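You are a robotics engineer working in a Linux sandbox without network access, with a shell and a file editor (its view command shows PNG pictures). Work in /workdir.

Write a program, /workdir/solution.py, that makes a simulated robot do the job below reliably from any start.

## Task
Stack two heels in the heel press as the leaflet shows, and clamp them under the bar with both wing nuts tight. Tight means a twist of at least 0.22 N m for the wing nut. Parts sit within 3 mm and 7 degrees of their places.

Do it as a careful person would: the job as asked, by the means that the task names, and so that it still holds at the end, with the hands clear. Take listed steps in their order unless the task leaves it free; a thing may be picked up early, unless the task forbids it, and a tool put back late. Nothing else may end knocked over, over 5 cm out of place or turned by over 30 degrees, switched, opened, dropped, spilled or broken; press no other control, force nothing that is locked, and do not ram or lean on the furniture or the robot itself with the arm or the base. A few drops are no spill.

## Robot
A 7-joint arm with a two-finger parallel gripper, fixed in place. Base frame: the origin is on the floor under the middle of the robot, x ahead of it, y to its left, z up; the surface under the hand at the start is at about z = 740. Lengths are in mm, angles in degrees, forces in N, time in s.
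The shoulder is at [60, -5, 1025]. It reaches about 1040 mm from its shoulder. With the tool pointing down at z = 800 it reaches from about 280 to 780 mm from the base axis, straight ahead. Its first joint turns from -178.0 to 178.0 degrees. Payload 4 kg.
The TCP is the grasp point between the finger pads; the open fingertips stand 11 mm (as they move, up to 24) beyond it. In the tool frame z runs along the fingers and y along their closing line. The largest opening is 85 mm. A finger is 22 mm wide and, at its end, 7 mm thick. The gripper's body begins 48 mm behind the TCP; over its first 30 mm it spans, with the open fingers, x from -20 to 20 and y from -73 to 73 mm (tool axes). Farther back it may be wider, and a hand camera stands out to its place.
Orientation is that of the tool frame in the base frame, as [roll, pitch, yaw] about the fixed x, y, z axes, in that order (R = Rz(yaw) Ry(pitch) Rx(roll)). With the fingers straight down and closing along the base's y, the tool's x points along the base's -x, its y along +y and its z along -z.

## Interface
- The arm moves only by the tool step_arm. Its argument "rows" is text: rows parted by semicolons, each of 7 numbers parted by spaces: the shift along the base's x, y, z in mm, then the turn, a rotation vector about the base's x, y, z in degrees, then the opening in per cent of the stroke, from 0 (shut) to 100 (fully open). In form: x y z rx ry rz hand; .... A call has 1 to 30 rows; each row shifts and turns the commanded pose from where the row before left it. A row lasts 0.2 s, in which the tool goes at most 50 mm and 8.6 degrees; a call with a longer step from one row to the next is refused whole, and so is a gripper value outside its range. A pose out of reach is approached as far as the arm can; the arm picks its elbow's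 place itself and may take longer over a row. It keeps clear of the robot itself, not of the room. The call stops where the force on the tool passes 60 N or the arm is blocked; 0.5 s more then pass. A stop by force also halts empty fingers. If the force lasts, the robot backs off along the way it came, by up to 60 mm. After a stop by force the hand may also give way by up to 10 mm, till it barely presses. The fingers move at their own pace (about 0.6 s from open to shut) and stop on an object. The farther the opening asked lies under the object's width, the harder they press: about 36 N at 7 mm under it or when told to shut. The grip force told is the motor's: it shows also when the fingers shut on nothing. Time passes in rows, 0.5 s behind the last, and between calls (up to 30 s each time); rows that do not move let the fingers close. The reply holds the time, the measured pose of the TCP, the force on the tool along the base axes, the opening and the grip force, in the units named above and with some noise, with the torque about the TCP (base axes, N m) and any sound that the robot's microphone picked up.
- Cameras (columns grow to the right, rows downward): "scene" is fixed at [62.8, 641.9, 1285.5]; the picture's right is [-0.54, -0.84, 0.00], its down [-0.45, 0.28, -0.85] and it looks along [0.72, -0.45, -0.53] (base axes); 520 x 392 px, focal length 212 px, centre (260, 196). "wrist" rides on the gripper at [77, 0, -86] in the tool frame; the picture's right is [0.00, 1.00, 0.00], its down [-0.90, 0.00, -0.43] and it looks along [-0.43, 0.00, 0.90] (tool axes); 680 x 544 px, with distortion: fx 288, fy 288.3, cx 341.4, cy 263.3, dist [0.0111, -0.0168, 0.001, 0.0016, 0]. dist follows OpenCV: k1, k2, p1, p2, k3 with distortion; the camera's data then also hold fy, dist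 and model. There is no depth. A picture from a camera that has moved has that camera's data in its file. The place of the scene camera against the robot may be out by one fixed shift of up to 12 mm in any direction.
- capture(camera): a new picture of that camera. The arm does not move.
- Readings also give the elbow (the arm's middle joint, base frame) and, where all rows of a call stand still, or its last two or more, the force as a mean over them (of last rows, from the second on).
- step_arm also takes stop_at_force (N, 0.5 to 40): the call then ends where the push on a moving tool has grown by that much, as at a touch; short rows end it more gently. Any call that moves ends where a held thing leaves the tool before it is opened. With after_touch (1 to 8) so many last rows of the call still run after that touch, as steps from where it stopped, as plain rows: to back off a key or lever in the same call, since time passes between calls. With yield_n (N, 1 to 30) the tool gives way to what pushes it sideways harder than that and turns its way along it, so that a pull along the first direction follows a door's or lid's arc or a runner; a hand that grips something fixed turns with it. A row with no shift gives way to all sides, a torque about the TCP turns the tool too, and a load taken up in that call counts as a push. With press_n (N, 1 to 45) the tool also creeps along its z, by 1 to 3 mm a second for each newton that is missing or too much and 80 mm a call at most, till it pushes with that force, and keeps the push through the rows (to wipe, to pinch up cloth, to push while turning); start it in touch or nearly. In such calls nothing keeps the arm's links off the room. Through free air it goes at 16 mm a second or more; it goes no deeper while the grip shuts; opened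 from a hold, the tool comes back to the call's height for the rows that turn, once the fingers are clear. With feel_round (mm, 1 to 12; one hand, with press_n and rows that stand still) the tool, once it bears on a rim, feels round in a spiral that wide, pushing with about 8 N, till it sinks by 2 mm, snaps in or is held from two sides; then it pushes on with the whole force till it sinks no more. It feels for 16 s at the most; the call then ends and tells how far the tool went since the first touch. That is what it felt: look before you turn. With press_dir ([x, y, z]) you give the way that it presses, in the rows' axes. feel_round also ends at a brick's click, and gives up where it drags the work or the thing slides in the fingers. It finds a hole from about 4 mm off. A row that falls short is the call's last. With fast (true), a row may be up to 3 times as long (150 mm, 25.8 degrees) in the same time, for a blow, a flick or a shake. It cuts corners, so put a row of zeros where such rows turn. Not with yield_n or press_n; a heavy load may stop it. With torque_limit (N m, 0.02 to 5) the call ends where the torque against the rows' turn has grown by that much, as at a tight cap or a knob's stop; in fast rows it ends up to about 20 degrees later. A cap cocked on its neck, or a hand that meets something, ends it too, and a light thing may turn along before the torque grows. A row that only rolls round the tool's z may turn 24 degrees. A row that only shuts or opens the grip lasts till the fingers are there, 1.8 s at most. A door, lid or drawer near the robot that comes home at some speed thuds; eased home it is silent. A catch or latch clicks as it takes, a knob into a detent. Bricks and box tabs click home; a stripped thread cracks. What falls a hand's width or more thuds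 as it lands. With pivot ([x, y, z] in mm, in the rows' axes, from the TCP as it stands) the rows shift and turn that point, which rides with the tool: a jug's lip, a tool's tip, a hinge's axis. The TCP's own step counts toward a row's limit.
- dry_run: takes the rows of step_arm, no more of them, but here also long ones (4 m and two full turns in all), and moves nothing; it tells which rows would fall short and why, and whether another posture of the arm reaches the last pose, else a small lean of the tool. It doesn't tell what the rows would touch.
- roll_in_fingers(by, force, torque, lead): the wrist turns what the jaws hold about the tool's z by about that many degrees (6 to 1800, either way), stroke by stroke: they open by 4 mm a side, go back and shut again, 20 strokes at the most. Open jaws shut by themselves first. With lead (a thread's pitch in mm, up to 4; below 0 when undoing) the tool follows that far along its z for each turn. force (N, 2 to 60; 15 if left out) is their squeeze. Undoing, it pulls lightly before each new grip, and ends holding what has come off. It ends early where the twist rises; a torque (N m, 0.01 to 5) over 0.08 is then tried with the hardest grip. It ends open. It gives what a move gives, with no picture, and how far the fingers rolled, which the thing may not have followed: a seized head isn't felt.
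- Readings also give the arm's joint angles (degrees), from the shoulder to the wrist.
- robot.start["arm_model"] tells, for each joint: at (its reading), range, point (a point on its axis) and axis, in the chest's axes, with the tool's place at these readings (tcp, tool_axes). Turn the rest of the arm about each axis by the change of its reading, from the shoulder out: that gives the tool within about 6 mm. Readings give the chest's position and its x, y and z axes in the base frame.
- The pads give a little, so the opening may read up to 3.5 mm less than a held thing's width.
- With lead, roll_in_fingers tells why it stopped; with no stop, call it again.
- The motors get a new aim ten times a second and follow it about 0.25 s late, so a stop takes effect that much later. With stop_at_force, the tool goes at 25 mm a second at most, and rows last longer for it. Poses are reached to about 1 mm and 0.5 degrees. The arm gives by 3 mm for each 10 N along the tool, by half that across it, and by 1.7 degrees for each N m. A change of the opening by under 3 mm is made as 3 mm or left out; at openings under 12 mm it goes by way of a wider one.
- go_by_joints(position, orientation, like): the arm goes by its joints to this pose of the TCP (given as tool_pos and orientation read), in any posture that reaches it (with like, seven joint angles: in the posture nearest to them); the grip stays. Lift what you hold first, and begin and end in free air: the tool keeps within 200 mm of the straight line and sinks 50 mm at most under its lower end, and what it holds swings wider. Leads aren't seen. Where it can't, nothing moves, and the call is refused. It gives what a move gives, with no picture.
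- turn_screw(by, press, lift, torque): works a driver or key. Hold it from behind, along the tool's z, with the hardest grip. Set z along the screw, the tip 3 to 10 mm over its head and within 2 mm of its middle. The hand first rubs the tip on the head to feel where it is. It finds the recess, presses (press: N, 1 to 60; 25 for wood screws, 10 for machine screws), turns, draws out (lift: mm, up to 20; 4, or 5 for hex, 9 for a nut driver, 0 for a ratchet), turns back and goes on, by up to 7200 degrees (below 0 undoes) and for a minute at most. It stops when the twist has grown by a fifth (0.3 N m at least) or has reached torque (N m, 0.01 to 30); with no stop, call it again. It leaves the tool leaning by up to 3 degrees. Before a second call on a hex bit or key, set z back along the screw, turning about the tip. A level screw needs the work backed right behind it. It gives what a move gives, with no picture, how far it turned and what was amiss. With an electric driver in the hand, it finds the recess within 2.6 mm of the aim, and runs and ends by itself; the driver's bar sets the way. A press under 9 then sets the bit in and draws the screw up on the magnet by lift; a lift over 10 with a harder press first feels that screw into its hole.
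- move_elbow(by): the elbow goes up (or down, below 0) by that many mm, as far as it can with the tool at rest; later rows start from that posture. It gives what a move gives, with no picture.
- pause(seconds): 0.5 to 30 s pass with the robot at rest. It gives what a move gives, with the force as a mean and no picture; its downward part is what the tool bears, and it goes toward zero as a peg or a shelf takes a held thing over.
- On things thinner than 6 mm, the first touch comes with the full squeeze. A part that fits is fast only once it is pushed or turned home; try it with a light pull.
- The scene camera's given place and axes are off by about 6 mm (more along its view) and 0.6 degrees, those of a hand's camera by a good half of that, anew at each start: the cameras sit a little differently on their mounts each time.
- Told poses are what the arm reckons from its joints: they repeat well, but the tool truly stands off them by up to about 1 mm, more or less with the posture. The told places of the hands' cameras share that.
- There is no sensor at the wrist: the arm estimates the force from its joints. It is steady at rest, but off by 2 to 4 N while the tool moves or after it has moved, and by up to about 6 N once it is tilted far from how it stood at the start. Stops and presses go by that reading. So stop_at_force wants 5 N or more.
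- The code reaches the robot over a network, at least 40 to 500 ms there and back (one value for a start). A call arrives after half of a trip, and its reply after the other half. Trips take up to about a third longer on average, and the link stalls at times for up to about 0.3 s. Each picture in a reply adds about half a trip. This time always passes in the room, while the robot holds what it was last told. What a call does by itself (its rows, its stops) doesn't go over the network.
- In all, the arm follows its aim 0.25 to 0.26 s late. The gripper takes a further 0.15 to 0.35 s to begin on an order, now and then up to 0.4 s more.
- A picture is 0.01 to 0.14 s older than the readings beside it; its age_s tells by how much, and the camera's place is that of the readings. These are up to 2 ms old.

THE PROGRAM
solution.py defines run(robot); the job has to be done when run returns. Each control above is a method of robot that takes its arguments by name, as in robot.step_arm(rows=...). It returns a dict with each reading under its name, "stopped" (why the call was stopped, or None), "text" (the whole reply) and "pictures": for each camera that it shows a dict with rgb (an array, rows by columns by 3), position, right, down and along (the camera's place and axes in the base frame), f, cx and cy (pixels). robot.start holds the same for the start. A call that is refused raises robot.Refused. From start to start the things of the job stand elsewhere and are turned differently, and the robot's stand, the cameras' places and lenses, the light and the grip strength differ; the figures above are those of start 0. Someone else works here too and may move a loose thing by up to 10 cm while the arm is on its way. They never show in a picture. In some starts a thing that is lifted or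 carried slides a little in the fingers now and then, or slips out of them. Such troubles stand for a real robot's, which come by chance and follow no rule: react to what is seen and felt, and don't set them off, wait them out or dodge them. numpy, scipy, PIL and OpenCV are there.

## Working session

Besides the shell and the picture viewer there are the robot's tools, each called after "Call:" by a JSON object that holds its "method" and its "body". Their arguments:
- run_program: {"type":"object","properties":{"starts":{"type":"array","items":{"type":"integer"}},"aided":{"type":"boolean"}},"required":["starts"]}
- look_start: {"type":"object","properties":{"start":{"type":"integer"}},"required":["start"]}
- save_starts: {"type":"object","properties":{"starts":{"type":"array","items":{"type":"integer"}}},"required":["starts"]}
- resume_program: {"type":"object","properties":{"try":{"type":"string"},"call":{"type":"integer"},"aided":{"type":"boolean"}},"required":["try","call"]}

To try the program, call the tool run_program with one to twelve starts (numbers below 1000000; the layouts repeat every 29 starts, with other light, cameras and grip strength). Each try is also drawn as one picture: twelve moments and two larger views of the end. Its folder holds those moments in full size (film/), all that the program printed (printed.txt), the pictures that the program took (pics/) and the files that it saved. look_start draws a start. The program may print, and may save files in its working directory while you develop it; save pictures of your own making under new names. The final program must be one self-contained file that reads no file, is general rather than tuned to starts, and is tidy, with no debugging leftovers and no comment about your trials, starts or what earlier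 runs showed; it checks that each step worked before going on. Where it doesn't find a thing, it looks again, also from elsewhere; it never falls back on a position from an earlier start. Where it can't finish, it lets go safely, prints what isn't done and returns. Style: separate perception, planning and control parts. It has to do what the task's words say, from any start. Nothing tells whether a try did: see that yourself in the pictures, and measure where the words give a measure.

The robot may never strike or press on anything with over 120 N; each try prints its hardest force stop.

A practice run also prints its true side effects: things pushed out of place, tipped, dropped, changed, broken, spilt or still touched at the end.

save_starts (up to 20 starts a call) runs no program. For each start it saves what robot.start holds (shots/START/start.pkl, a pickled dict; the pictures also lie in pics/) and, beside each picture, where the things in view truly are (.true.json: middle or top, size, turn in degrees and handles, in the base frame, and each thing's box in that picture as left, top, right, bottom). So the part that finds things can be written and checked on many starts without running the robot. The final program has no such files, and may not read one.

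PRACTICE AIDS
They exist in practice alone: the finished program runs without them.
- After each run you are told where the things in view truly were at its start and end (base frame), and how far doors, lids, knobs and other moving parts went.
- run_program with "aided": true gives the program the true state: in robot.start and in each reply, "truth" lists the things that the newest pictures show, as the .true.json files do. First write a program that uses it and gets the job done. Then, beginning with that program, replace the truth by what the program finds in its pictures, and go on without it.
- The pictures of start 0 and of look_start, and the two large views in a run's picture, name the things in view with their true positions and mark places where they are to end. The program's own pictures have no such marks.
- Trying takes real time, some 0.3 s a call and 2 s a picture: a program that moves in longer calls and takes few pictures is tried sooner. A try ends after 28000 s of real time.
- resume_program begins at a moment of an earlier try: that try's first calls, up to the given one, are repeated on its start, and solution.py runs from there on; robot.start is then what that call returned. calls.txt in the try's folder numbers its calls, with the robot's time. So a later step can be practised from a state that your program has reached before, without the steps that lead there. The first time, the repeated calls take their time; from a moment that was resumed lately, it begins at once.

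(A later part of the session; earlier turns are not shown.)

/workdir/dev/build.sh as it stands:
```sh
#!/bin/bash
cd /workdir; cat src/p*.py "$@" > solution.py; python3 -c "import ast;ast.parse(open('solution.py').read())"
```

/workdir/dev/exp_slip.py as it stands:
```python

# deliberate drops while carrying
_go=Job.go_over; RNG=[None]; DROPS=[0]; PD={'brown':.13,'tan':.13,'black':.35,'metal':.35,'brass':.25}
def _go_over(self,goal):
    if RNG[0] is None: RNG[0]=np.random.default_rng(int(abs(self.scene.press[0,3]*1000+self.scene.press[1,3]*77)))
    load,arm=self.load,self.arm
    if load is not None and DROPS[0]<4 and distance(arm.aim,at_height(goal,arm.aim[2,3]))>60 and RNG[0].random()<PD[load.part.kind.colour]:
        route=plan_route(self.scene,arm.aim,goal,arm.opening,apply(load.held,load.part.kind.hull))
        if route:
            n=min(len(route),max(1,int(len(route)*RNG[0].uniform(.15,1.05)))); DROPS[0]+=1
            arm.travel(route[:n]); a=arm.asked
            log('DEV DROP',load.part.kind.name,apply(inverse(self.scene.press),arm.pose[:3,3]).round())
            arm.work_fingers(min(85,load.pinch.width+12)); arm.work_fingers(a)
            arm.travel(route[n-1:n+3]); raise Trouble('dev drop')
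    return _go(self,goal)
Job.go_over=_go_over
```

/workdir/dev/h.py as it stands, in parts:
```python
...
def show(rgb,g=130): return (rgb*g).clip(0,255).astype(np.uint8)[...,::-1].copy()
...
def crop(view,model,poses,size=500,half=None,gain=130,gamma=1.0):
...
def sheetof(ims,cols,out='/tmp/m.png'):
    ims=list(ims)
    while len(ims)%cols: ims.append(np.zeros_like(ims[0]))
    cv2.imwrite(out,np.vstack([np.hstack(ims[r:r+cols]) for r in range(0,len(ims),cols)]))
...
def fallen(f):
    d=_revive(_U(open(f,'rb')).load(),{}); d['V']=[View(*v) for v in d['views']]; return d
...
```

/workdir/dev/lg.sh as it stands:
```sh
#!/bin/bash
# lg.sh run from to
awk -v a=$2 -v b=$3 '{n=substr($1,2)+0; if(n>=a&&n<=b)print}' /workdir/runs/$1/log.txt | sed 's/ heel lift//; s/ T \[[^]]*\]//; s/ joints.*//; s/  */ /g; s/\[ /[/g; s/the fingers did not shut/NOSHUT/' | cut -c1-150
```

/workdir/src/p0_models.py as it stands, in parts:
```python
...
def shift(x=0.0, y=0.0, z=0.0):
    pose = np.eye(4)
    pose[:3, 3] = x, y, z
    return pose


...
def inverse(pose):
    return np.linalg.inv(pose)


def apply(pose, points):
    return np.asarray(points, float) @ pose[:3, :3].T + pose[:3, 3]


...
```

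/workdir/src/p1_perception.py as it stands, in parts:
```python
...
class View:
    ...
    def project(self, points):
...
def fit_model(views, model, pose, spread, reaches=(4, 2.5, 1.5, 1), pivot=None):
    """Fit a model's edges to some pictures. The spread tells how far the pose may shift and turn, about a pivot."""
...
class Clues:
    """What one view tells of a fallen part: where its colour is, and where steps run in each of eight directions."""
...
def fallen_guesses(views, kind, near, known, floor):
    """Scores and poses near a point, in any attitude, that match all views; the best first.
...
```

```bash
cd /workdir; cat > /tmp/c.py <<'E'
exec(open('dev/h.py').read())
ims=[];ims2=[]
for f in ('runs/042_start92/fits/156_fallen.pk','runs/044_start33/fits/297_fallen.pk'):
  d=fallen(f); k=d['kinds'][0]; V=d['V']; p=d['part']
  G=fallen_guesses(V,k,d['near'],d['known'],d['floor'])
  f=fit_model(V,k.edges_askew,p.pose,(1,1,1,1,1,1),(1,)); print(G[0][0],f.support)
  ims+=[crop(v,k.edges_askew,[p.pose],300,half=45,gain=170,gamma=.7) for v in V]
  for v in V:
    c=Clues(v,k,shift(*d['near'][:2],d['floor']+20),60,d['known'])
    im=show(c.sheet.rgb); im[...,2]=np.maximum(im[...,2],(255*c.colour).astype(np.uint8)); ims.append(cv2.resize(im,(300,300)))
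    e=apply(inverse(p.pose),v.eye); P=apply(p.pose,(k.rim-8*k.normals)+(0,0,k.thickness*(e[2]>4))); px=v.project(P).round().astype(int)
    w=cv2.GaussianBlur(v.rgb,(0,0),.7)[px[:,1],px[:,0]]+.01; r_,g,b=w.T; q=lambda x:np.percentile(x,[10,50,90]); print('light',q(w.mean(1)),'ruddy',q((r_-g)/(r_+g)),'golden',q((g-b)/(g+b)))
sheetof(ims,4)
E
python /tmp/c.py
```

```text
0.6944238350239322 0.6199816120115845
light [0.24 0.27 0.38] ruddy [0.05 0.16 0.18] golden [0.02 0.09 0.11]
light [0.22 0.25 0.28] ruddy [0.1  0.16 0.18] golden [0.05 0.1  0.12]
light [0.24 0.26 0.28] ruddy [0.14 0.18 0.2 ] golden [0.1  0.12 0.14]
light [0.4  0.53 0.67] ruddy [0.01 0.04 0.12] golden [0.01 0.01 0.07]
0.8108797160657863 0.6618911174761396
light [0.13 0.19 0.44] ruddy [0.11 0.14 0.17] golden [0.13 0.19 0.27]
light [0.12 0.14 0.2 ] ruddy [-0.06 -0.03  0.01] golden [-0.02  0.01  0.05]
light [0.15 0.19 0.45] ruddy [-0.08 -0.01  0.02] golden [-0.02  0.    0.03]
light [0.07 0.22 0.65] ruddy [0.   0.11 0.16] golden [0.04 0.15 0.22]
```

View /tmp/m.png

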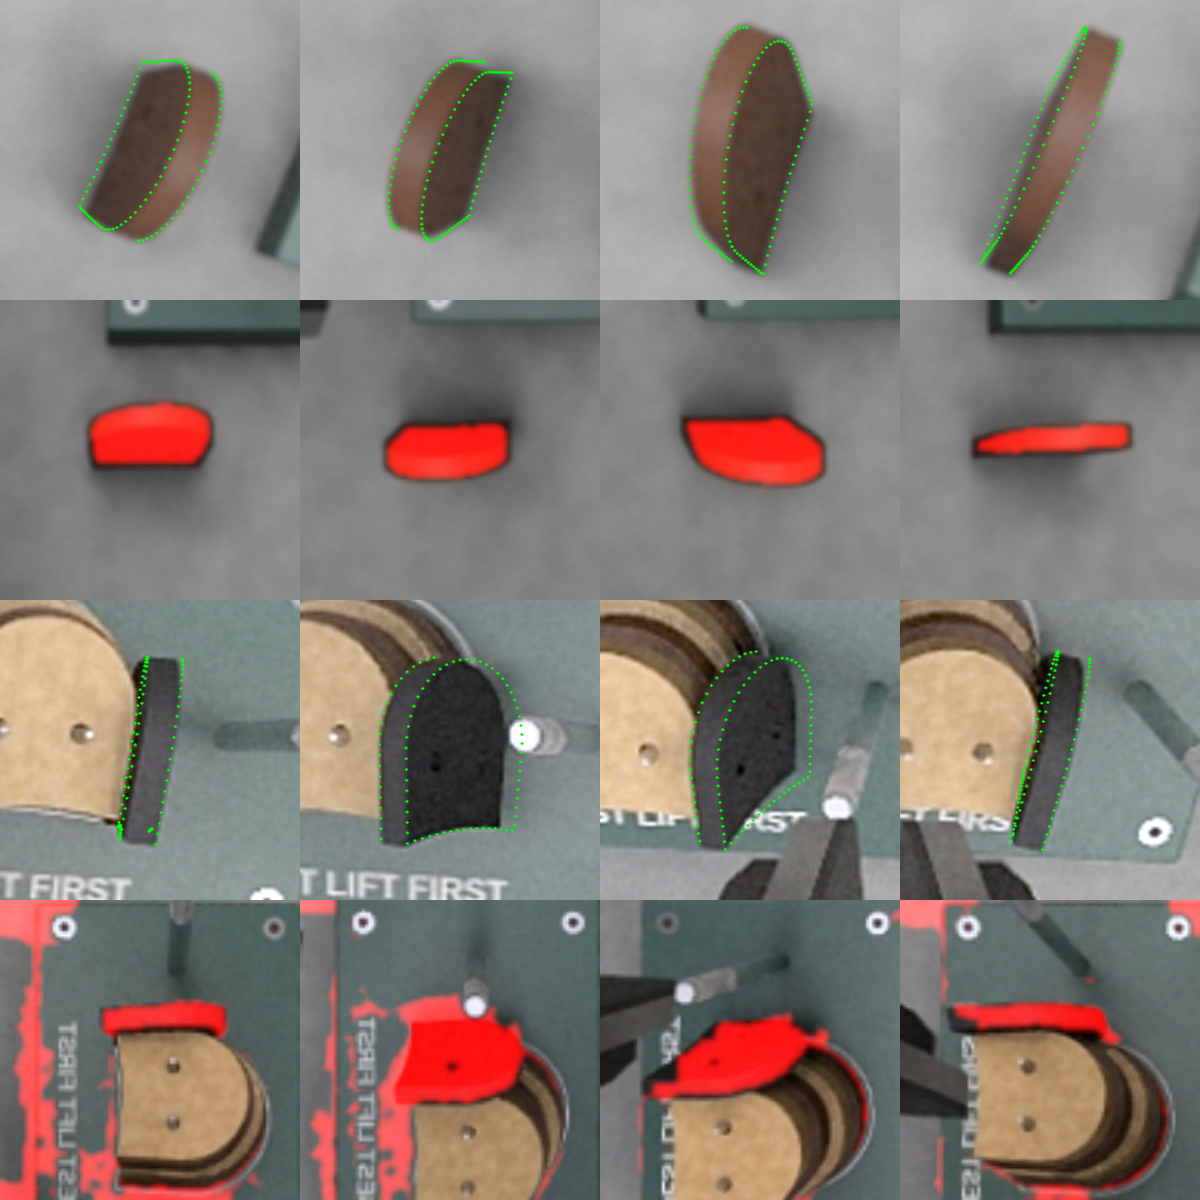

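```bash
cd /workdir; rm -rf dev/src_after044; cp -r src dev/src_after044; dev/build.sh dev/hooks.py dev/exp_slip.py
```

```text
(no output)
```

Call:
{"method": "run_program", "body": {"starts": [159,147,150,153,154,155,160,164]}}

```text
start 159: the program ran to its end; ended at 1562 s after 655 calls; force stops 0; side effects: none; picture: runs/045_start159/film.png
truly, at the start (base frame, mm): largest heel lift middle [700.0, 269.0, 744.0], turned 121.0 degrees; large heel lift middle [512.0, -393.0, 744.0], turned 9.0 degrees; medium heel lift middle [669.0, 93.0, 744.0], turned 126.0 degrees; small heel lift middle [680.0, -127.0, 744.0], turned -114.0 degrees; rubber heel tip middle [417.0, 265.0, 744.0], turned 98.0 degrees; largest heel lift middle [535.0, -286.0, 744.0], turned -106.0 degrees; large heel lift middle [590.0, 257.0, 744.0], turned -86.0 degrees; medium heel lift middle [402.0, -291.0, 744.0], turned -7.0 degrees; small heel lift middle [425.0, 374.0, 744.0], turned 64.0 degrees; rubber heel tip middle [631.0, -228.0, 744.0], turned -125.0 degrees; press bar middle [463.0, 87.0, 746.0], turned -93.0 degrees; wing nut middle [453.0, -81.0, 748.0], turned -101.0 degrees; wing nut middle [683.0, -32.0, 748.0], turned -119.0 degrees
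truly, at the end (base frame, mm): largest heel lift middle [587.0, -46.0, 760.0], turned -90.0 degrees; large heel lift middle [585.0, -46.0, 769.0], turned -90.0 degrees; medium heel lift middle [583.0, -46.0, 778.0], turned -90.0 degrees; small heel lift middle [581.0, 46.0, 787.0], turned -90.0 degrees; rubber heel tip middle [579.0, 46.0, 795.0], turned -90.0 degrees; largest heel lift middle [587.0, 45.0, 760.0], turned -90.0 degrees; large heel lift middle [585.0, 46.0, 769.0], turned -90.0 degrees; medium heel lift middle [583.0, 46.0, 778.0], turned -90.0 degrees; small heel lift middle [581.0, -46.0, 787.0], turned -90.0 degrees; rubber heel tip middle [580.0, -46.0, 795.0], turned -90.0 degrees; press bar middle [580.0, 0.0, 805.0], turned -90.0 degrees; wing nut middle [580.0, -108.0, 822.0], turned -53.0 degrees; wing nut middle [580.0, 108.0, 822.0], turned 21.0 degrees; heel leaflet middle [849.0, -70.0, 873.0], turned -83.0 degrees
Trouble: the rubber heel tip has slid in the fingers.
Trouble: dev drop.
Trouble: the arm did not get through (stopped in row 6: the held thing left the tool; the commanded pose is now the measured one).
Trouble: dev drop.
Trouble: dev drop.
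Both heels are clamped, and both wing nuts are tight.

start 147: the program ran to its end; ended at 1594 s after 718 calls; force stops 0; side effects: none; picture: runs/045_start147/film.png
truly, at the start (base frame, mm): largest heel lift middle [316.0, 515.0, 744.0], turned -70.0 degrees; large heel lift middle [547.0, 169.0, 744.0], turned 21.0 degrees; medium heel lift middle [283.0, 621.0, 744.0], turned 11.0 degrees; small heel lift middle [480.0, 96.0, 744.0], turned -176.0 degrees; rubber heel tip middle [194.0, 486.0, 744.0], turned -90.0 degrees; largest heel lift middle [725.0, 166.0, 744.0], turned -22.0 degrees; large heel lift middle [211.0, 719.0, 744.0], turned 162.0 degrees; medium heel lift middle [334.0, 262.0, 744.0], turned 169.0 degrees; small heel lift middle [67.0, 545.0, 744.0], turned 10.0 degrees; rubber heel tip middle [686.0, 54.0, 744.0], turned 142.0 degrees; press bar middle [355.0, 337.0, 746.0], turned -45.0 degrees; wing nut middle [567.0, 347.0, 748.0], turned 143.0 degrees; wing nut middle [501.0, 464.0, 748.0], turned -150.0 degrees
truly, at the end (base frame, mm): largest heel lift middle [417.0, 412.0, 760.0], turned -45.0 degrees; large heel lift middle [416.0, 411.0, 769.0], turned -45.0 degrees; medium heel lift middle [414.0, 410.0, 778.0], turned -45.0 degrees; small heel lift middle [478.0, 342.0, 787.0], turned -47.0 degrees; rubber heel tip middle [411.0, 407.0, 795.0], turned -45.0 degrees; largest heel lift middle [483.0, 348.0, 760.0], turned -45.0 degrees; large heel lift middle [481.0, 345.0, 769.0], turned -48.0 degrees; medium heel lift middle [480.0, 344.0, 778.0], turned -47.0 degrees; small heel lift middle [412.0, 408.0, 787.0], turned -45.0 degrees; rubber heel tip middle [477.0, 341.0, 795.0],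 turned -44.0 degrees; press bar middle [445.0, 375.0, 805.0], turned 135.0 degrees; wing nut middle [522.0, 299.0, 822.0], turned -121.0 degrees; wing nut middle [369.0, 451.0, 822.0], turned 176.0 degrees; heel leaflet middle [665.0, 494.0, 873.0], turned -44.0 degrees
Trouble: the arm did not get through (stopped in row 9: the held thing left the tool; the commanded pose is now the measured one).
Trouble: the medium heel lift has slid in the fingers.
Trouble: dev drop.
Trouble: dev drop.
Trouble: the arm did not get through (stopped in row 8: the held thing left the tool; the commanded pose is now the measured one).
Trouble: the arm did not get through (stopped in row 7: the held thing left the tool; the commanded pose is now the measured one).
Trouble: dev drop.
Trouble: the arm did not get through (stopped in row 7: the held thing left the tool; the commanded pose is now the measured one).
Both heels are clamped, and both wing nuts are tight.

start 150: the program ran to its end; ended at 1665 s after 632 calls; force stops 0; side effects: none; picture: runs/045_start150/film.png
truly, at the start (base frame, mm): largest heel lift middle [509.0, 99.0, 744.0], turned -74.0 degrees; large heel lift middle [718.0, -68.0, 744.0], turned -176.0 degrees; medium heel lift middle [655.0, 342.0, 744.0], turned 151.0 degrees; small heel lift middle [520.0, -126.0, 744.0], turned -95.0 degrees; rubber heel tip middle [467.0, 216.0, 744.0], turned -176.0 degrees; largest heel lift middle [684.0, -281.0, 744.0], turned -112.0 degrees; large heel lift middle [687.0, 185.0, 744.0], turned -175.0 degrees; medium heel lift middle [735.0, -371.0, 744.0], turned -105.0 degrees; small heel lift middle [796.0, 216.0, 744.0], turned 83.0 degrees; rubber heel tip middle [555.0, -255.0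, 744.0], turned 101.0 degrees; press bar middle [430.0, 1.0, 746.0], turned -94.0 degrees; wing nut middle [748.0, 26.0, 748.0], turned 83.0 degrees; wing nut middle [526.0, -55.0, 748.0], turned -42.0 degrees
truly, at the end (base frame, mm): largest heel lift middle [637.0, -47.0, 760.0], turned -90.0 degrees; large heel lift middle [635.0, -46.0, 769.0], turned -90.0 degrees; medium heel lift middle [633.0, 46.0, 778.0], turned -90.0 degrees; small heel lift middle [630.0, 46.0, 787.0], turned -90.0 degrees; rubber heel tip middle [629.0, -46.0, 795.0], turned -90.0 degrees; largest heel lift middle [637.0, 45.0, 760.0], turned -90.0 degrees; large heel lift middle [635.0, 45.0, 769.0], turned -90.0 degrees; medium heel lift middle [633.0, -46.0, 778.0], turned -90.0 degrees; small heel lift middle [630.0, -46.0, 787.0], turned -90.0 degrees; rubber heel tip middle [629.0, 46.0, 795.0], turned -90.0 degrees; press bar middle [629.0, 0.0, 805.0], turned -90.0 degrees; wing nut middle [630.0, -108.0, 822.0], turned -170.0 degrees; wing nut middle [630.0, 108.0, 822.0], turned -2.0 degrees; heel leaflet middle [891.0, -59.0, 873.0], turned -85.0 degrees
Trouble: dev drop.
Trouble: dev drop.
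Trouble: dev drop.
Trouble: dev drop.
Both heels are clamped, and both wing nuts are tight.

start 153: the program ran to its end; ended at 1586 s after 710 calls; force stops 0; side effects: none; picture: runs/045_start153/film.png
truly, at the start (base frame, mm): largest heel lift middle [426.0, 263.0, 744.0], turned -110.0 degrees; large heel lift middle [450.0, -172.0, 744.0], turned 87.0 degrees; medium heel lift middle [356.0, 408.0, 744.0], turned -104.0 degrees; small heel lift middle [612.0, -33.0, 744.0], turned 92.0 degrees; rubber heel tip middle [505.0, 304.0, 744.0], turned 84.0 degrees; largest heel lift middle [577.0, -190.0, 744.0], turned -88.0 degrees; large heel lift middle [542.0, 470.0, 744.0], turned 56.0 degrees; medium heel lift middle [510.0, -92.0, 744.0], turned 117.0 degrees; small heel lift middle [473.0, 376.0, 744.0], turned -169.0 degrees; rubber heel tip middle [681.0, -286.0, 744.0], turned 71.0 degrees; press bar middle [414.0, 56.0, 746.0], turned -87.0 degrees; wing nut middle [578.0, 385.0, 748.0], turned -175.0 degrees; wing nut middle [502.0, -286.0, 748.0], turned 88.0 degrees; heel cushion middle [532.0, -535.0, 748.0], turned -90.0 degrees
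truly, at the end (base frame, mm): largest heel lift middle [537.0, 146.0, 760.0], turned -89.0 degrees; large heel lift middle [535.0, 54.0, 769.0], turned -90.0 degrees; medium heel lift middle [533.0, 147.0, 778.0], turned -90.0 degrees; small heel lift middle [531.0, 54.0, 787.0], turned -90.0 degrees; rubber heel tip middle [529.0, 146.0, 795.0], turned -90.0 degrees; largest heel lift middle [537.0, 54.0, 760.0], turned -90.0 degrees; large heel lift middle [535.0, 146.0, 769.0], turned -89.0 degrees; medium heel lift middle [533.0, 55.0, 778.0], turned -90.0 degrees; small heel lift middle [530.0, 147.0, 787.0], turned -90.0 degrees; rubber heel tip middle [529.0, 55.0, 795.0], turned -90.0 degrees; press bar middle [529.0, 100.0, 805.0], turned -90.0 degrees; wing nut middle [530.0, 208.0, 822.0], turned 166.0 degrees; wing nut middle [530.0, -8.0, 822.0], turned 132.0 degrees; heel leaflet middle [792.0, 58.0, 873.0], turned -79.0 degrees
Trouble: dev drop.
Trouble: the largest heel lift has slid in the fingers.
Trouble: dev drop.
Trouble: the largest heel lift was not made out in the fingers.
Trouble: the arm did not get through (stopped in row 8: the held thing left the tool; the commanded pose is now the measured one).
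Trouble: the largest heel lift was not made out in the fingers.
Trouble: dev drop.
Trouble: dev drop.
Trouble: the arm did not get through (stopped in row 7: the held thing left the tool; the commanded pose is now the measured one).
Both heels are clamped, and both wing nuts are tight.

start 154: the program ran to its end; ended at 1712 s after 708 calls; force stops 0; side effects: none; picture: runs/045_start154/film.png
truly, at the start (base frame, mm): largest heel lift middle [793.0, 431.0, 744.0], turned -39.0 degrees; large heel lift middle [645.0, -182.0, 744.0], turned 138.0 degrees; medium heel lift middle [707.0, 229.0, 744.0], turned -168.0 degrees; small heel lift middle [512.0, -165.0, 744.0], turned -74.0 degrees; rubber heel tip middle [579.0, 287.0, 744.0], turned 37.0 degrees; largest heel lift middle [788.0, -238.0, 744.0], turned -100.0 degrees; large heel lift middle [587.0, 374.0, 744.0], turned 49.0 degrees; medium heel lift middle [431.0, 94.0, 744.0], turned 15.0 degrees; small heel lift middle [485.0, 235.0, 744.0], turned 97.0 degrees; rubber heel tip middle [477.0, -244.0, 744.0], turned -44.0 degrees; press bar middle [533.0, 67.0, 746.0], turned 91.0 degrees; wing nut middle [451.0, 432.0, 748.0], turned -72.0 degrees; wing nut middle [620.0, -325.0, 748.0], turned -23.0 degrees
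truly, at the end (base frame, mm): largest heel lift middle [637.0, 4.0, 760.0], turned -90.0 degrees; large heel lift middle [635.0, 3.0, 769.0], turned -90.0 degrees; medium heel lift middle [632.0, 3.0, 778.0], turned -90.0 degrees; small heel lift middle [630.0, 96.0, 787.0], turned -92.0 degrees; rubber heel tip middle [629.0, 3.0, 795.0], turned -90.0 degrees; largest heel lift middle [637.0, 96.0, 760.0], turned -90.0 degrees; large heel lift middle [635.0, 96.0, 769.0], turned -90.0 degrees; medium heel lift middle [633.0, 96.0, 778.0], turned -90.0 degrees; small heel lift middle [630.0, 4.0, 787.0], turned -89.0 degrees; rubber heel tip middle [629.0, 96.0, 795.0], turned -90.0 degrees; press bar middle [630.0, 49.0, 805.0], turned 90.0 degrees; wing nut middle [630.0, -58.0, 822.0], turned 158.0 degrees; wing nut middle [630.0, 158.0, 822.0], turned 143.0 degrees; heel leaflet middle [911.0, 78.0, 873.0], turned -80.0 degrees
Trouble: the medium heel lift was not made out in the fingers.
Trouble: dev drop.
Trouble: the arm did not get through (stopped in row 20: the held thing left the tool; the commanded pose is now the measured one).
Trouble: dev drop.
Trouble: dev drop.
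Trouble: dev drop.
Both heels are clamped, and both wing nuts are tight.

start 155: the program ran to its end; ended at 1726 s after 654 calls; force stops 0; side effects: none; picture: runs/045_start155/film.png
truly, at the start (base frame, mm): largest heel lift middle [558.0, 392.0, 744.0], turned 24.0 degrees; large heel lift middle [718.0, -45.0, 744.0], turned -130.0 degrees; medium heel lift middle [480.0, 440.0, 744.0], turned 80.0 degrees; small heel lift middle [651.0, 304.0, 744.0], turned -50.0 degrees; rubber heel tip middle [347.0, 237.0, 744.0], turned 145.0 degrees; largest heel lift middle [800.0, -2.0, 744.0], turned -19.0 degrees; large heel lift middle [614.0, 536.0, 744.0], turned -40.0 degrees; medium heel lift middle [612.0, -37.0, 744.0], turned 38.0 degrees; small heel lift middle [327.0, 504.0, 744.0], turned 92.0 degrees; rubber heel tip middle [743.0, -138.0, 744.0], turned -114.0 degrees; press bar middle [492.0, 130.0, 746.0], turned -28.0 degrees; wing nut middle [395.0, 343.0, 748.0], turned -177.0 degrees; wing nut middle [742.0, 121.0, 748.0], turned 66.0 degrees
truly, at the end (base frame, mm): largest heel lift middle [624.0, 206.0, 760.0], turned -45.0 degrees; large heel lift middle [558.0, 269.0, 769.0], turned -45.0 degrees; medium heel lift middle [556.0, 268.0, 778.0], turned -46.0 degrees; small heel lift middle [620.0, 201.0, 787.0], turned -45.0 degrees; rubber heel tip middle [553.0, 266.0, 795.0], turned -45.0 degrees; largest heel lift middle [559.0, 271.0, 760.0], turned -45.0 degrees; large heel lift middle [623.0, 205.0, 769.0], turned -45.0 degrees; medium heel lift middle [621.0, 203.0, 778.0], turned -45.0 degrees; small heel lift middle [554.0, 267.0, 787.0], turned -45.0 degrees; rubber heel tip middle [619.0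, 200.0, 795.0], turned -45.0 degrees; press bar middle [587.0, 234.0, 805.0], turned -45.0 degrees; wing nut middle [663.0, 157.0, 822.0], turned -151.0 degrees; wing nut middle [510.0, 310.0, 822.0], turned -156.0 degrees; heel leaflet middle [844.0, 379.0, 873.0], turned -33.0 degrees
Trouble: the fingers did not shut on the large heel lift as they should.
Trouble: dev drop.
Trouble: the arm did not get through (stopped in row 7: the held thing left the tool; the commanded pose is now the measured one).
Trouble: dev drop.
Trouble: dev drop.
Both heels are clamped, and both wing nuts are tight.

start 160: the program ran to its end; ended at 1476 s after 641 calls; force stops 0; side effects: none; picture: runs/045_start160/film.png
truly, at the start (base frame, mm): largest heel lift middle [495.0, 321.0, 744.0], turned 166.0 degrees; large heel lift middle [512.0, -324.0, 744.0], turned 101.0 degrees; medium heel lift middle [780.0, 282.0, 744.0], turned 136.0 degrees; small heel lift middle [677.0, -318.0, 744.0], turned -6.0 degrees; rubber heel tip middle [540.0, 158.0, 744.0], turned -140.0 degrees; largest heel lift middle [680.0, -237.0, 744.0], turned -70.0 degrees; large heel lift middle [687.0, 136.0, 744.0], turned 166.0 degrees; medium heel lift middle [501.0, -208.0, 744.0], turned -145.0 degrees; small heel lift middle [679.0, 266.0, 744.0], turned -134.0 degrees; rubber heel tip middle [436.0, -107.0, 744.0], turned -90.0 degrees; press bar middle [493.0, -23.0, 746.0], turned -92.0 degrees; wing nut middle [726.0, 16.0, 748.0], turned -137.0 degrees; wing nut middle [740.0, -116.0, 748.0], turned 30.0 degrees
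truly, at the end (base frame, mm): largest heel lift middle [637.0, -96.0, 760.0], turned -90.0 degrees; large heel lift middle [635.0, -96.0, 769.0], turned -90.0 degrees; medium heel lift middle [632.0, -96.0, 778.0], turned -90.0 degrees; small heel lift middle [631.0, -96.0, 787.0], turned -90.0 degrees; rubber heel tip middle [630.0, -4.0, 795.0], turned -90.0 degrees; largest heel lift middle [636.0, -5.0, 760.0], turned -90.0 degrees; large heel lift middle [635.0, -4.0, 769.0], turned -90.0 degrees; medium heel lift middle [633.0, -4.0, 778.0], turned -90.0 degrees; small heel lift middle [631.0, -4.0, 787.0], turned -90.0 degrees; rubber heel tip middle [630.0, -96.0, 795.0], turned -89.0 degrees; press bar middle [630.0, -51.0, 805.0], turned 91.0 degrees; wing nut middle [630.0, -158.0, 822.0], turned 105.0 degrees; wing nut middle [630.0, 58.0, 822.0], turned -160.0 degrees; heel leaflet middle [904.0, -105.0, 873.0], turned -82.0 degrees
Trouble: dev drop.
Trouble: the fingers did not shut on the wing nut as they should.
Trouble: dev drop.
Trouble: the wing nut is not where it was seen.
Trouble: dev drop.
Both heels are clamped, and both wing nuts are tight.

start 164: the program ran to its end; ended at 1345 s after 557 calls; force stops 0; side effects: none; picture: runs/045_start164/film.png
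truly, at the start (base frame, mm): largest heel lift middle [556.0, 500.0, 744.0], turned -13.0 degrees; large heel lift middle [469.0, -151.0, 744.0], turned -61.0 degrees; medium heel lift middle [657.0, 215.0, 744.0], turned -177.0 degrees; small heel lift middle [378.0, -198.0, 744.0], turned 17.0 degrees; rubber heel tip middle [416.0, 216.0, 744.0], turned -117.0 degrees; largest heel lift middle [642.0, -210.0, 744.0], turned -104.0 degrees; large heel lift middle [385.0, 304.0, 744.0], turned -167.0 degrees; medium heel lift middle [612.0, -112.0, 744.0], turned -80.0 degrees; small heel lift middle [503.0, 307.0, 744.0], turned 111.0 degrees; rubber heel tip middle [795.0, -167.0, 744.0], turned 96.0 degrees; press bar middle [459.0, 38.0, 746.0], turned -77.0 degrees; wing nut middle [489.0, 392.0, 748.0], turned 78.0 degrees; wing nut middle [582.0, -304.0, 748.0], turned -94.0 degrees
truly, at the end (base frame, mm): largest heel lift middle [586.0, 54.0, 760.0], turned -89.0 degrees; large heel lift middle [585.0, 54.0, 769.0], turned -89.0 degrees; medium heel lift middle [583.0, 54.0, 778.0], turned -90.0 degrees; small heel lift middle [581.0, 53.0, 787.0], turned -90.0 degrees; rubber heel tip middle [579.0, 146.0, 796.0], turned -90.0 degrees; largest heel lift middle [586.0, 146.0, 760.0], turned -90.0 degrees; large heel lift middle [584.0, 146.0, 769.0], turned -89.0 degrees; medium heel lift middle [582.0, 146.0, 778.0], turned -90.0 degrees; small heel lift middle [580.0, 146.0, 787.0], turned -90.0 degrees; rubber heel tip middle [579.0, 54.0, 796.0], turned -90.0 degrees; press bar middle [579.0, 99.0, 806.0], turned 90.0 degrees; wing nut middle [475.0, 318.0, 751.0], turned 157.0 degrees; wing nut middle [580.0, 208.0, 827.0], turned -21.0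 degrees; heel leaflet middle [805.0, 108.0, 873.0], turned -88.0 degrees
Trouble: the largest heel lift was not made out in the fingers.
Trouble: the largest heel lift has slid in the fingers.
Trouble: the arm did not get through (stopped in row 9: the held thing left the tool; the commanded pose is now the measured one).
Trouble: dev drop.
Trouble: dev drop.
Trouble: dev drop.
Trouble: the arm did not get through (stopped in row 5: the held thing left the tool; the commanded pose is now the measured one).
Trouble: the wing nut is not where it was seen.
Trouble: the wing nut is not where it was seen.
Trouble: the wing nut is not where it was seen.
Trouble: the wing nut is not where it was seen.
Not done: fit the wing nut on the right; tighten the wing nuts.
```

```bash
cd /workdir; n=$(grep "not where" runs/045_start164/log.txt | head -1 | sed 's/^\[\([0-9]*\)\].*/\1/'); dev/lg.sh 045_start164 $((n-32)) $((n+30)) | cut -c1-130; for s in 153 154 164; do grep -B2 "TROUBLE in advance.*not made out" runs/045_start$s/log.txt | grep held | cut -c1-120; done
```

```text
[438] === advance wing nut 1 clock 1043.7 real 1255
[449] inspect wing nut [488. 391. 749.] 5 (array([487.95, 391.63, 748.66]), 'slant 90', '', '')
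[449] take wing nut [487.95 391.63 748.66] slant 90 tilt -20 roll 0 pinch 0 42.0 open 56.0
[452] stop_a=8 pos [493.5, 390.8, 764.5] F [-3.1, -1.0, 1.7] w 54.5 
[454] set down slant 8 tool slant 62
[457] stop_a=6 pos [469.7, 304.4, 760.0] F [-2.3, -2.4, 2.0] w 41.6 stopped in row 18: touch
[459] === advance wing nut 1 clock 1103.9 real 1312
[469] inspect wing nut [476. 318. 752.] 5 None
[469] TROUBLE in advance the wing nut is not where it was seen
[469] RECOVER 56.8 56.0 False
[471] search [[290. 265. 938.]] missing ['wing nut']
[481] inspect wing nut [322. 340. 760.] 4 None
[485] parts wing[471, 315]
[485] === advance wing nut 1 clock 1165.5 real 1374
[496] inspect wing nut [471. 315. 751.] 5 None
[496] TROUBLE in advance the wing nut is not where it was seen
[496] RECOVER 56.4 56.0 False
[498] search [[286. 262. 938.]] missing ['wing nut']
[104] held largest heel lift sup 0.26 seen 0.93 moved [ 1.03 -0.5   0.03  0.18  0.33  0.47] w 59.3
[106] held largest heel lift sup 0.29 seen 0.93 moved [ 1.41 -0.83  0.03  0.21  0.25  1.32] w 59.3
[180] held largest heel lift sup 0.96 seen 0.95 moved [ 0.08  0.   -0.01  0.2  -0.04 -0.2 ] w 59.3
[182] held largest heel lift sup 0.22 seen 0.95 moved [ 2.16 -0.1   0.   -0.04 -0.03 -0.74] w 59.3
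[118] held medium heel lift sup 0.85 seen 0.93 moved [-1.3  -0.07  0.03 -0.05  0.39 -0.11] w 50.8
[120] held medium heel lift sup 0.14 seen 0.94 moved [-0.93 -0.02 -0.   -0.01 -0.   -0.69] w 50.8
[47] held largest heel lift sup 0.93 seen 0.95 moved [ 0.46 -0.03 -0.01  0.07  0.33 -0.07] w 59.1
[49] held largest heel lift sup 0.21 seen 0.95 moved [ 1.66 -0.15  0.   -0.03 -0.02 -0.66] w 59.1
```

```bash
cd /workdir; ls; ls src dev; wc -l src/*.py; cat dev/h.py; cat dev/t_nutfit.py; cat dev/build.sh
```

```text
dev
pics
runs
shots
solution.py
src
start0
dev:
ba.py
build.sh
cam.py
ed.py
exp_drag.py
exp_drop.py
exp_flip.py
exp_go.py
exp_nut.py
exp_nut2.py
exp_nuts.py
exp_post.py
exp_slip.py
exp_survey.py
exp_tight.py
exp_touch.py
go.txt
h.py
hooks.py
lg.sh
lib0.py
lib1.py
mont.py
src_after042
src_after044
sum.sh
t_bias.py
t_cal.py
t_cam.py
t_fall.py
t_fall2.py
t_false.py
t_grain.py
t_liftfall.py
t_moved.py
t_nut.py
t_nutall.py
t_nutfit.py
t_parts.py
t_plan.py
t_plate.py
t_plate2.py
t_press.py
t_sup.py
t_survey.py

src:
p0_models.py
p1_perception.py
p2_planning.py
p3_control.py
p4_job.py
   426 src/p0_models.py
   589 src/p1_perception.py
   521 src/p2_planning.py
   116 src/p3_control.py
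   518 src/p4_job.py
  2170 total
import pickle,glob,json,time,sys
exec(''.join(open(f).read() for f in sorted(glob.glob('/workdir/src/p*.py'))))
np.set_printoptions(precision=2,suppress=True,linewidth=170)
def truth(i):
    t=json.load(open(f'/workdir/shots/{i}/pics/000_wrist.true.json'))['things']+json.load(open(f'/workdir/shots/{i}/pics/000_scene.true.json'))['things']
    return sorted(set((x['name'],tuple(x['centre']),x['yaw']) for x in t if any(k in x['name'] for k in ('heel','bar','nut'))))
def survey(i):
    log,P=pickle.load(open(f'/workdir/runs/006_start{i}/views.pkl','rb'))
    return [View(p,T,o,np.eye(4)) for p,T,o in log],P
def startview(i):
    d=pickle.load(open(f'/workdir/shots/{i}/start.pkl','rb'))
    T=shift(*d['tool_pos']); T[:3,:3]=Rotation.from_euler('xyz',d['orientation'],degrees=True).as_matrix()
    return View(d['pictures']['wrist'],T,85,np.eye(4))
def show(rgb,g=130): return (rgb*g).clip(0,255).astype(np.uint8)[...,::-1].copy()
SV=[1,2,3,5,6,8,10,13]
KN={k.name:k for k in KINDS}
def loadfit(f):
    d=pickle.load(open(f,'rb')); d['v']=View(*d['view']); d['k']=KN[d['kind']]; return d
def crop(view,model,poses,size=500,half=None,gain=130,gamma=1.0):
    e=model(apply(inverse(poses[0]),view.eye)); px=view.project(apply(poses[0],e.points))
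    c=(px.min(0)+px.max(0))/2; h=half or max(30,(px.max(0)-px.min(0)).max()/2+15); k=size/2/h
    M=np.array([[k,0,size/2-k*c[0]],[0,k,size/2-k*c[1]]])
    im=cv2.warpAffine(((view.rgb.clip(0)**gamma)*gain).clip(0,255).astype(np.uint8)[...,::-1].copy(),M,(size,size),flags=cv2.INTER_CUBIC)
    for pose,col in zip(poses,((0,255,0),(0,0,255),(255,255,0))):
        e=model(apply(inverse(pose),view.eye)); P=apply(pose,e.points)
        for q,v in zip(view.project(P),view.sees(P)):
            if v: cv2.circle(im,tuple(np.round((k*(q-c)+size/2)*16).astype(int)),14,col,-1,cv2.LINE_AA,4)
    return im
def sheetof(ims,cols,out='/tmp/m.png'):
    ims=list(ims)
    while len(ims)%cols: ims.append(np.zeros_like(ims[0]))
    cv2.imwrite(out,np.vstack([np.hstack(ims[r:r+cols]) for r in range(0,len(ims),cols)]))
_H=open('/workdir/dev/hooks.py').read(); exec(_H[_H.index('class _U('):_H.index('def dump_scene')])
def state(path):
    d=_revive(_U(open(path,'rb')).load(),{}); return d['job'],d['arm']
def drop(f):
    d=_revive(_U(open(f,'rb')).load(),{}); d['V']=[View(*v) for v in d['views']]
    T=[t for tr in d['truth'] if tr for t in (tr['things'] if isinstance(tr,dict) else tr) if t['name']==d['kind'].name]
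    known=[p.middle for p in d['scene'].loose+d['scene'].placed if p.kind is d['kind']]
    T=[t for t in T if all(np.linalg.norm(t['centre']-m)>7 for m in known)]
    d['true']=T[-1] if T else None; return d
from PIL import Image
TFC=None
def picview(f,opening=85,mount=np.eye(4)):
    global TFC
    d=json.load(open(f[:-4]+'.json')); d['rgb']=np.array(Image.open(f).convert('RGB'))
    if TFC is None: v=startview(0); TFC=inverse(v.told)@v.tool
    return View(d,told_camera(d)@TFC,opening,mount)
import os
def first_state(r): return state(sorted(glob.glob(f'{r}/state/*.pkl'),key=lambda f:int(os.path.basename(f)[:-4]))[0])
def spoil(saved,blur=0,gain=1,noise=0,mount=None,seed=0):
    p=dict(saved[0]); g=np.asarray(p['rgb'],np.float32)
    if blur: g=cv2.GaussianBlur(g,(0,0),blur)
    g=g*gain+noise*np.random.default_rng(seed).normal(size=g.shape)
    p['rgb']=g.clip(0,255).round().astype(np.uint8); return View(p,saved[1],saved[2],saved[3] if mount is None else mount)
def fallen(f):
    d=_revive(_U(open(f,'rb')).load(),{}); d['V']=[View(*v) for v in d['views']]; return d
def raw(saved,point,half=45,size=300):
    v=View(*saved); c=v.project(point); k=size/2/half; M=np.array([[k,0,size/2-k*c[0]],[0,k,size/2-k*c[1]]])
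    return cv2.warpAffine(np.asarray(saved[0]['rgb'])[...,::-1].copy(),M,(size,size),flags=cv2.INTER_CUBIC)
exec(open('/workdir/dev/h.py').read())
ims=[]
for f in sys.argv[1:]:
    d=fallen(f); t=time.time(); V=d['V']; m,pose=fit_fallen(V,NUT,d['near'],d['known'],d['floor'],.43)
    if pose is None: print(f[5:],'NONE'); continue
    p=settled_nut(pose,d['floor']); s=[fit_model([v],NUT.edges,pose,(.01,)*6,(1,)).support for v in V]
    print(f[5:],'m %.2f'%m,np.round(s,2),p.middle,'slant %.0f roll %.0f gap %.1f'%(slant_of(pose),np.degrees(np.arcsin(pose[2,1])),apply(pose,NUT.hull)[:,2].min()-d['floor']),p.askew,'%.0fs'%(time.time()-t))
    ims+=([crop(v,NUT.edges,[pose],250,gain=170 if V[0].white<1.4 else 110) for v in V]+[np.zeros((250,250,3),np.uint8)]*5)[:5]
sheetof(ims,5)
#!/bin/bash
cd /workdir; cat src/p*.py "$@" > solution.py; python3 -c "import ast;ast.parse(open('solution.py').read())"
```

```bash
cd /workdir; ls runs | tail -12; ls runs/045_start164/fits | tail -30
```

```text
044_start159
044_start161
044_start163
044_start33
045_start147
045_start150
045_start153
045_start154
045_start155
045_start159
045_start160
045_start164
267_held.pkl
272_stack.pkl
275_rest.pkl
296_fallen.pk
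296_rest.pkl
317_fallen.pk
317_rest.pkl
332_rest.pkl
346_rest.pkl
361_rest.pkl
367_held.pkl
369_held.pkl
374_stack.pkl
377_rest.pkl
383_held.pkl
385_held.pkl
390_stack.pkl
400_fallen.pk
422_fallen.pk
428_held.pkl
430_held.pkl
449_fallen.pk
469_fallen.pk
481_fallen.pk
496_fallen.pk
511_fallen.pk
523_fallen.pk
531_fallen.pk
541_fallen.pk
554_fallen.pk
```

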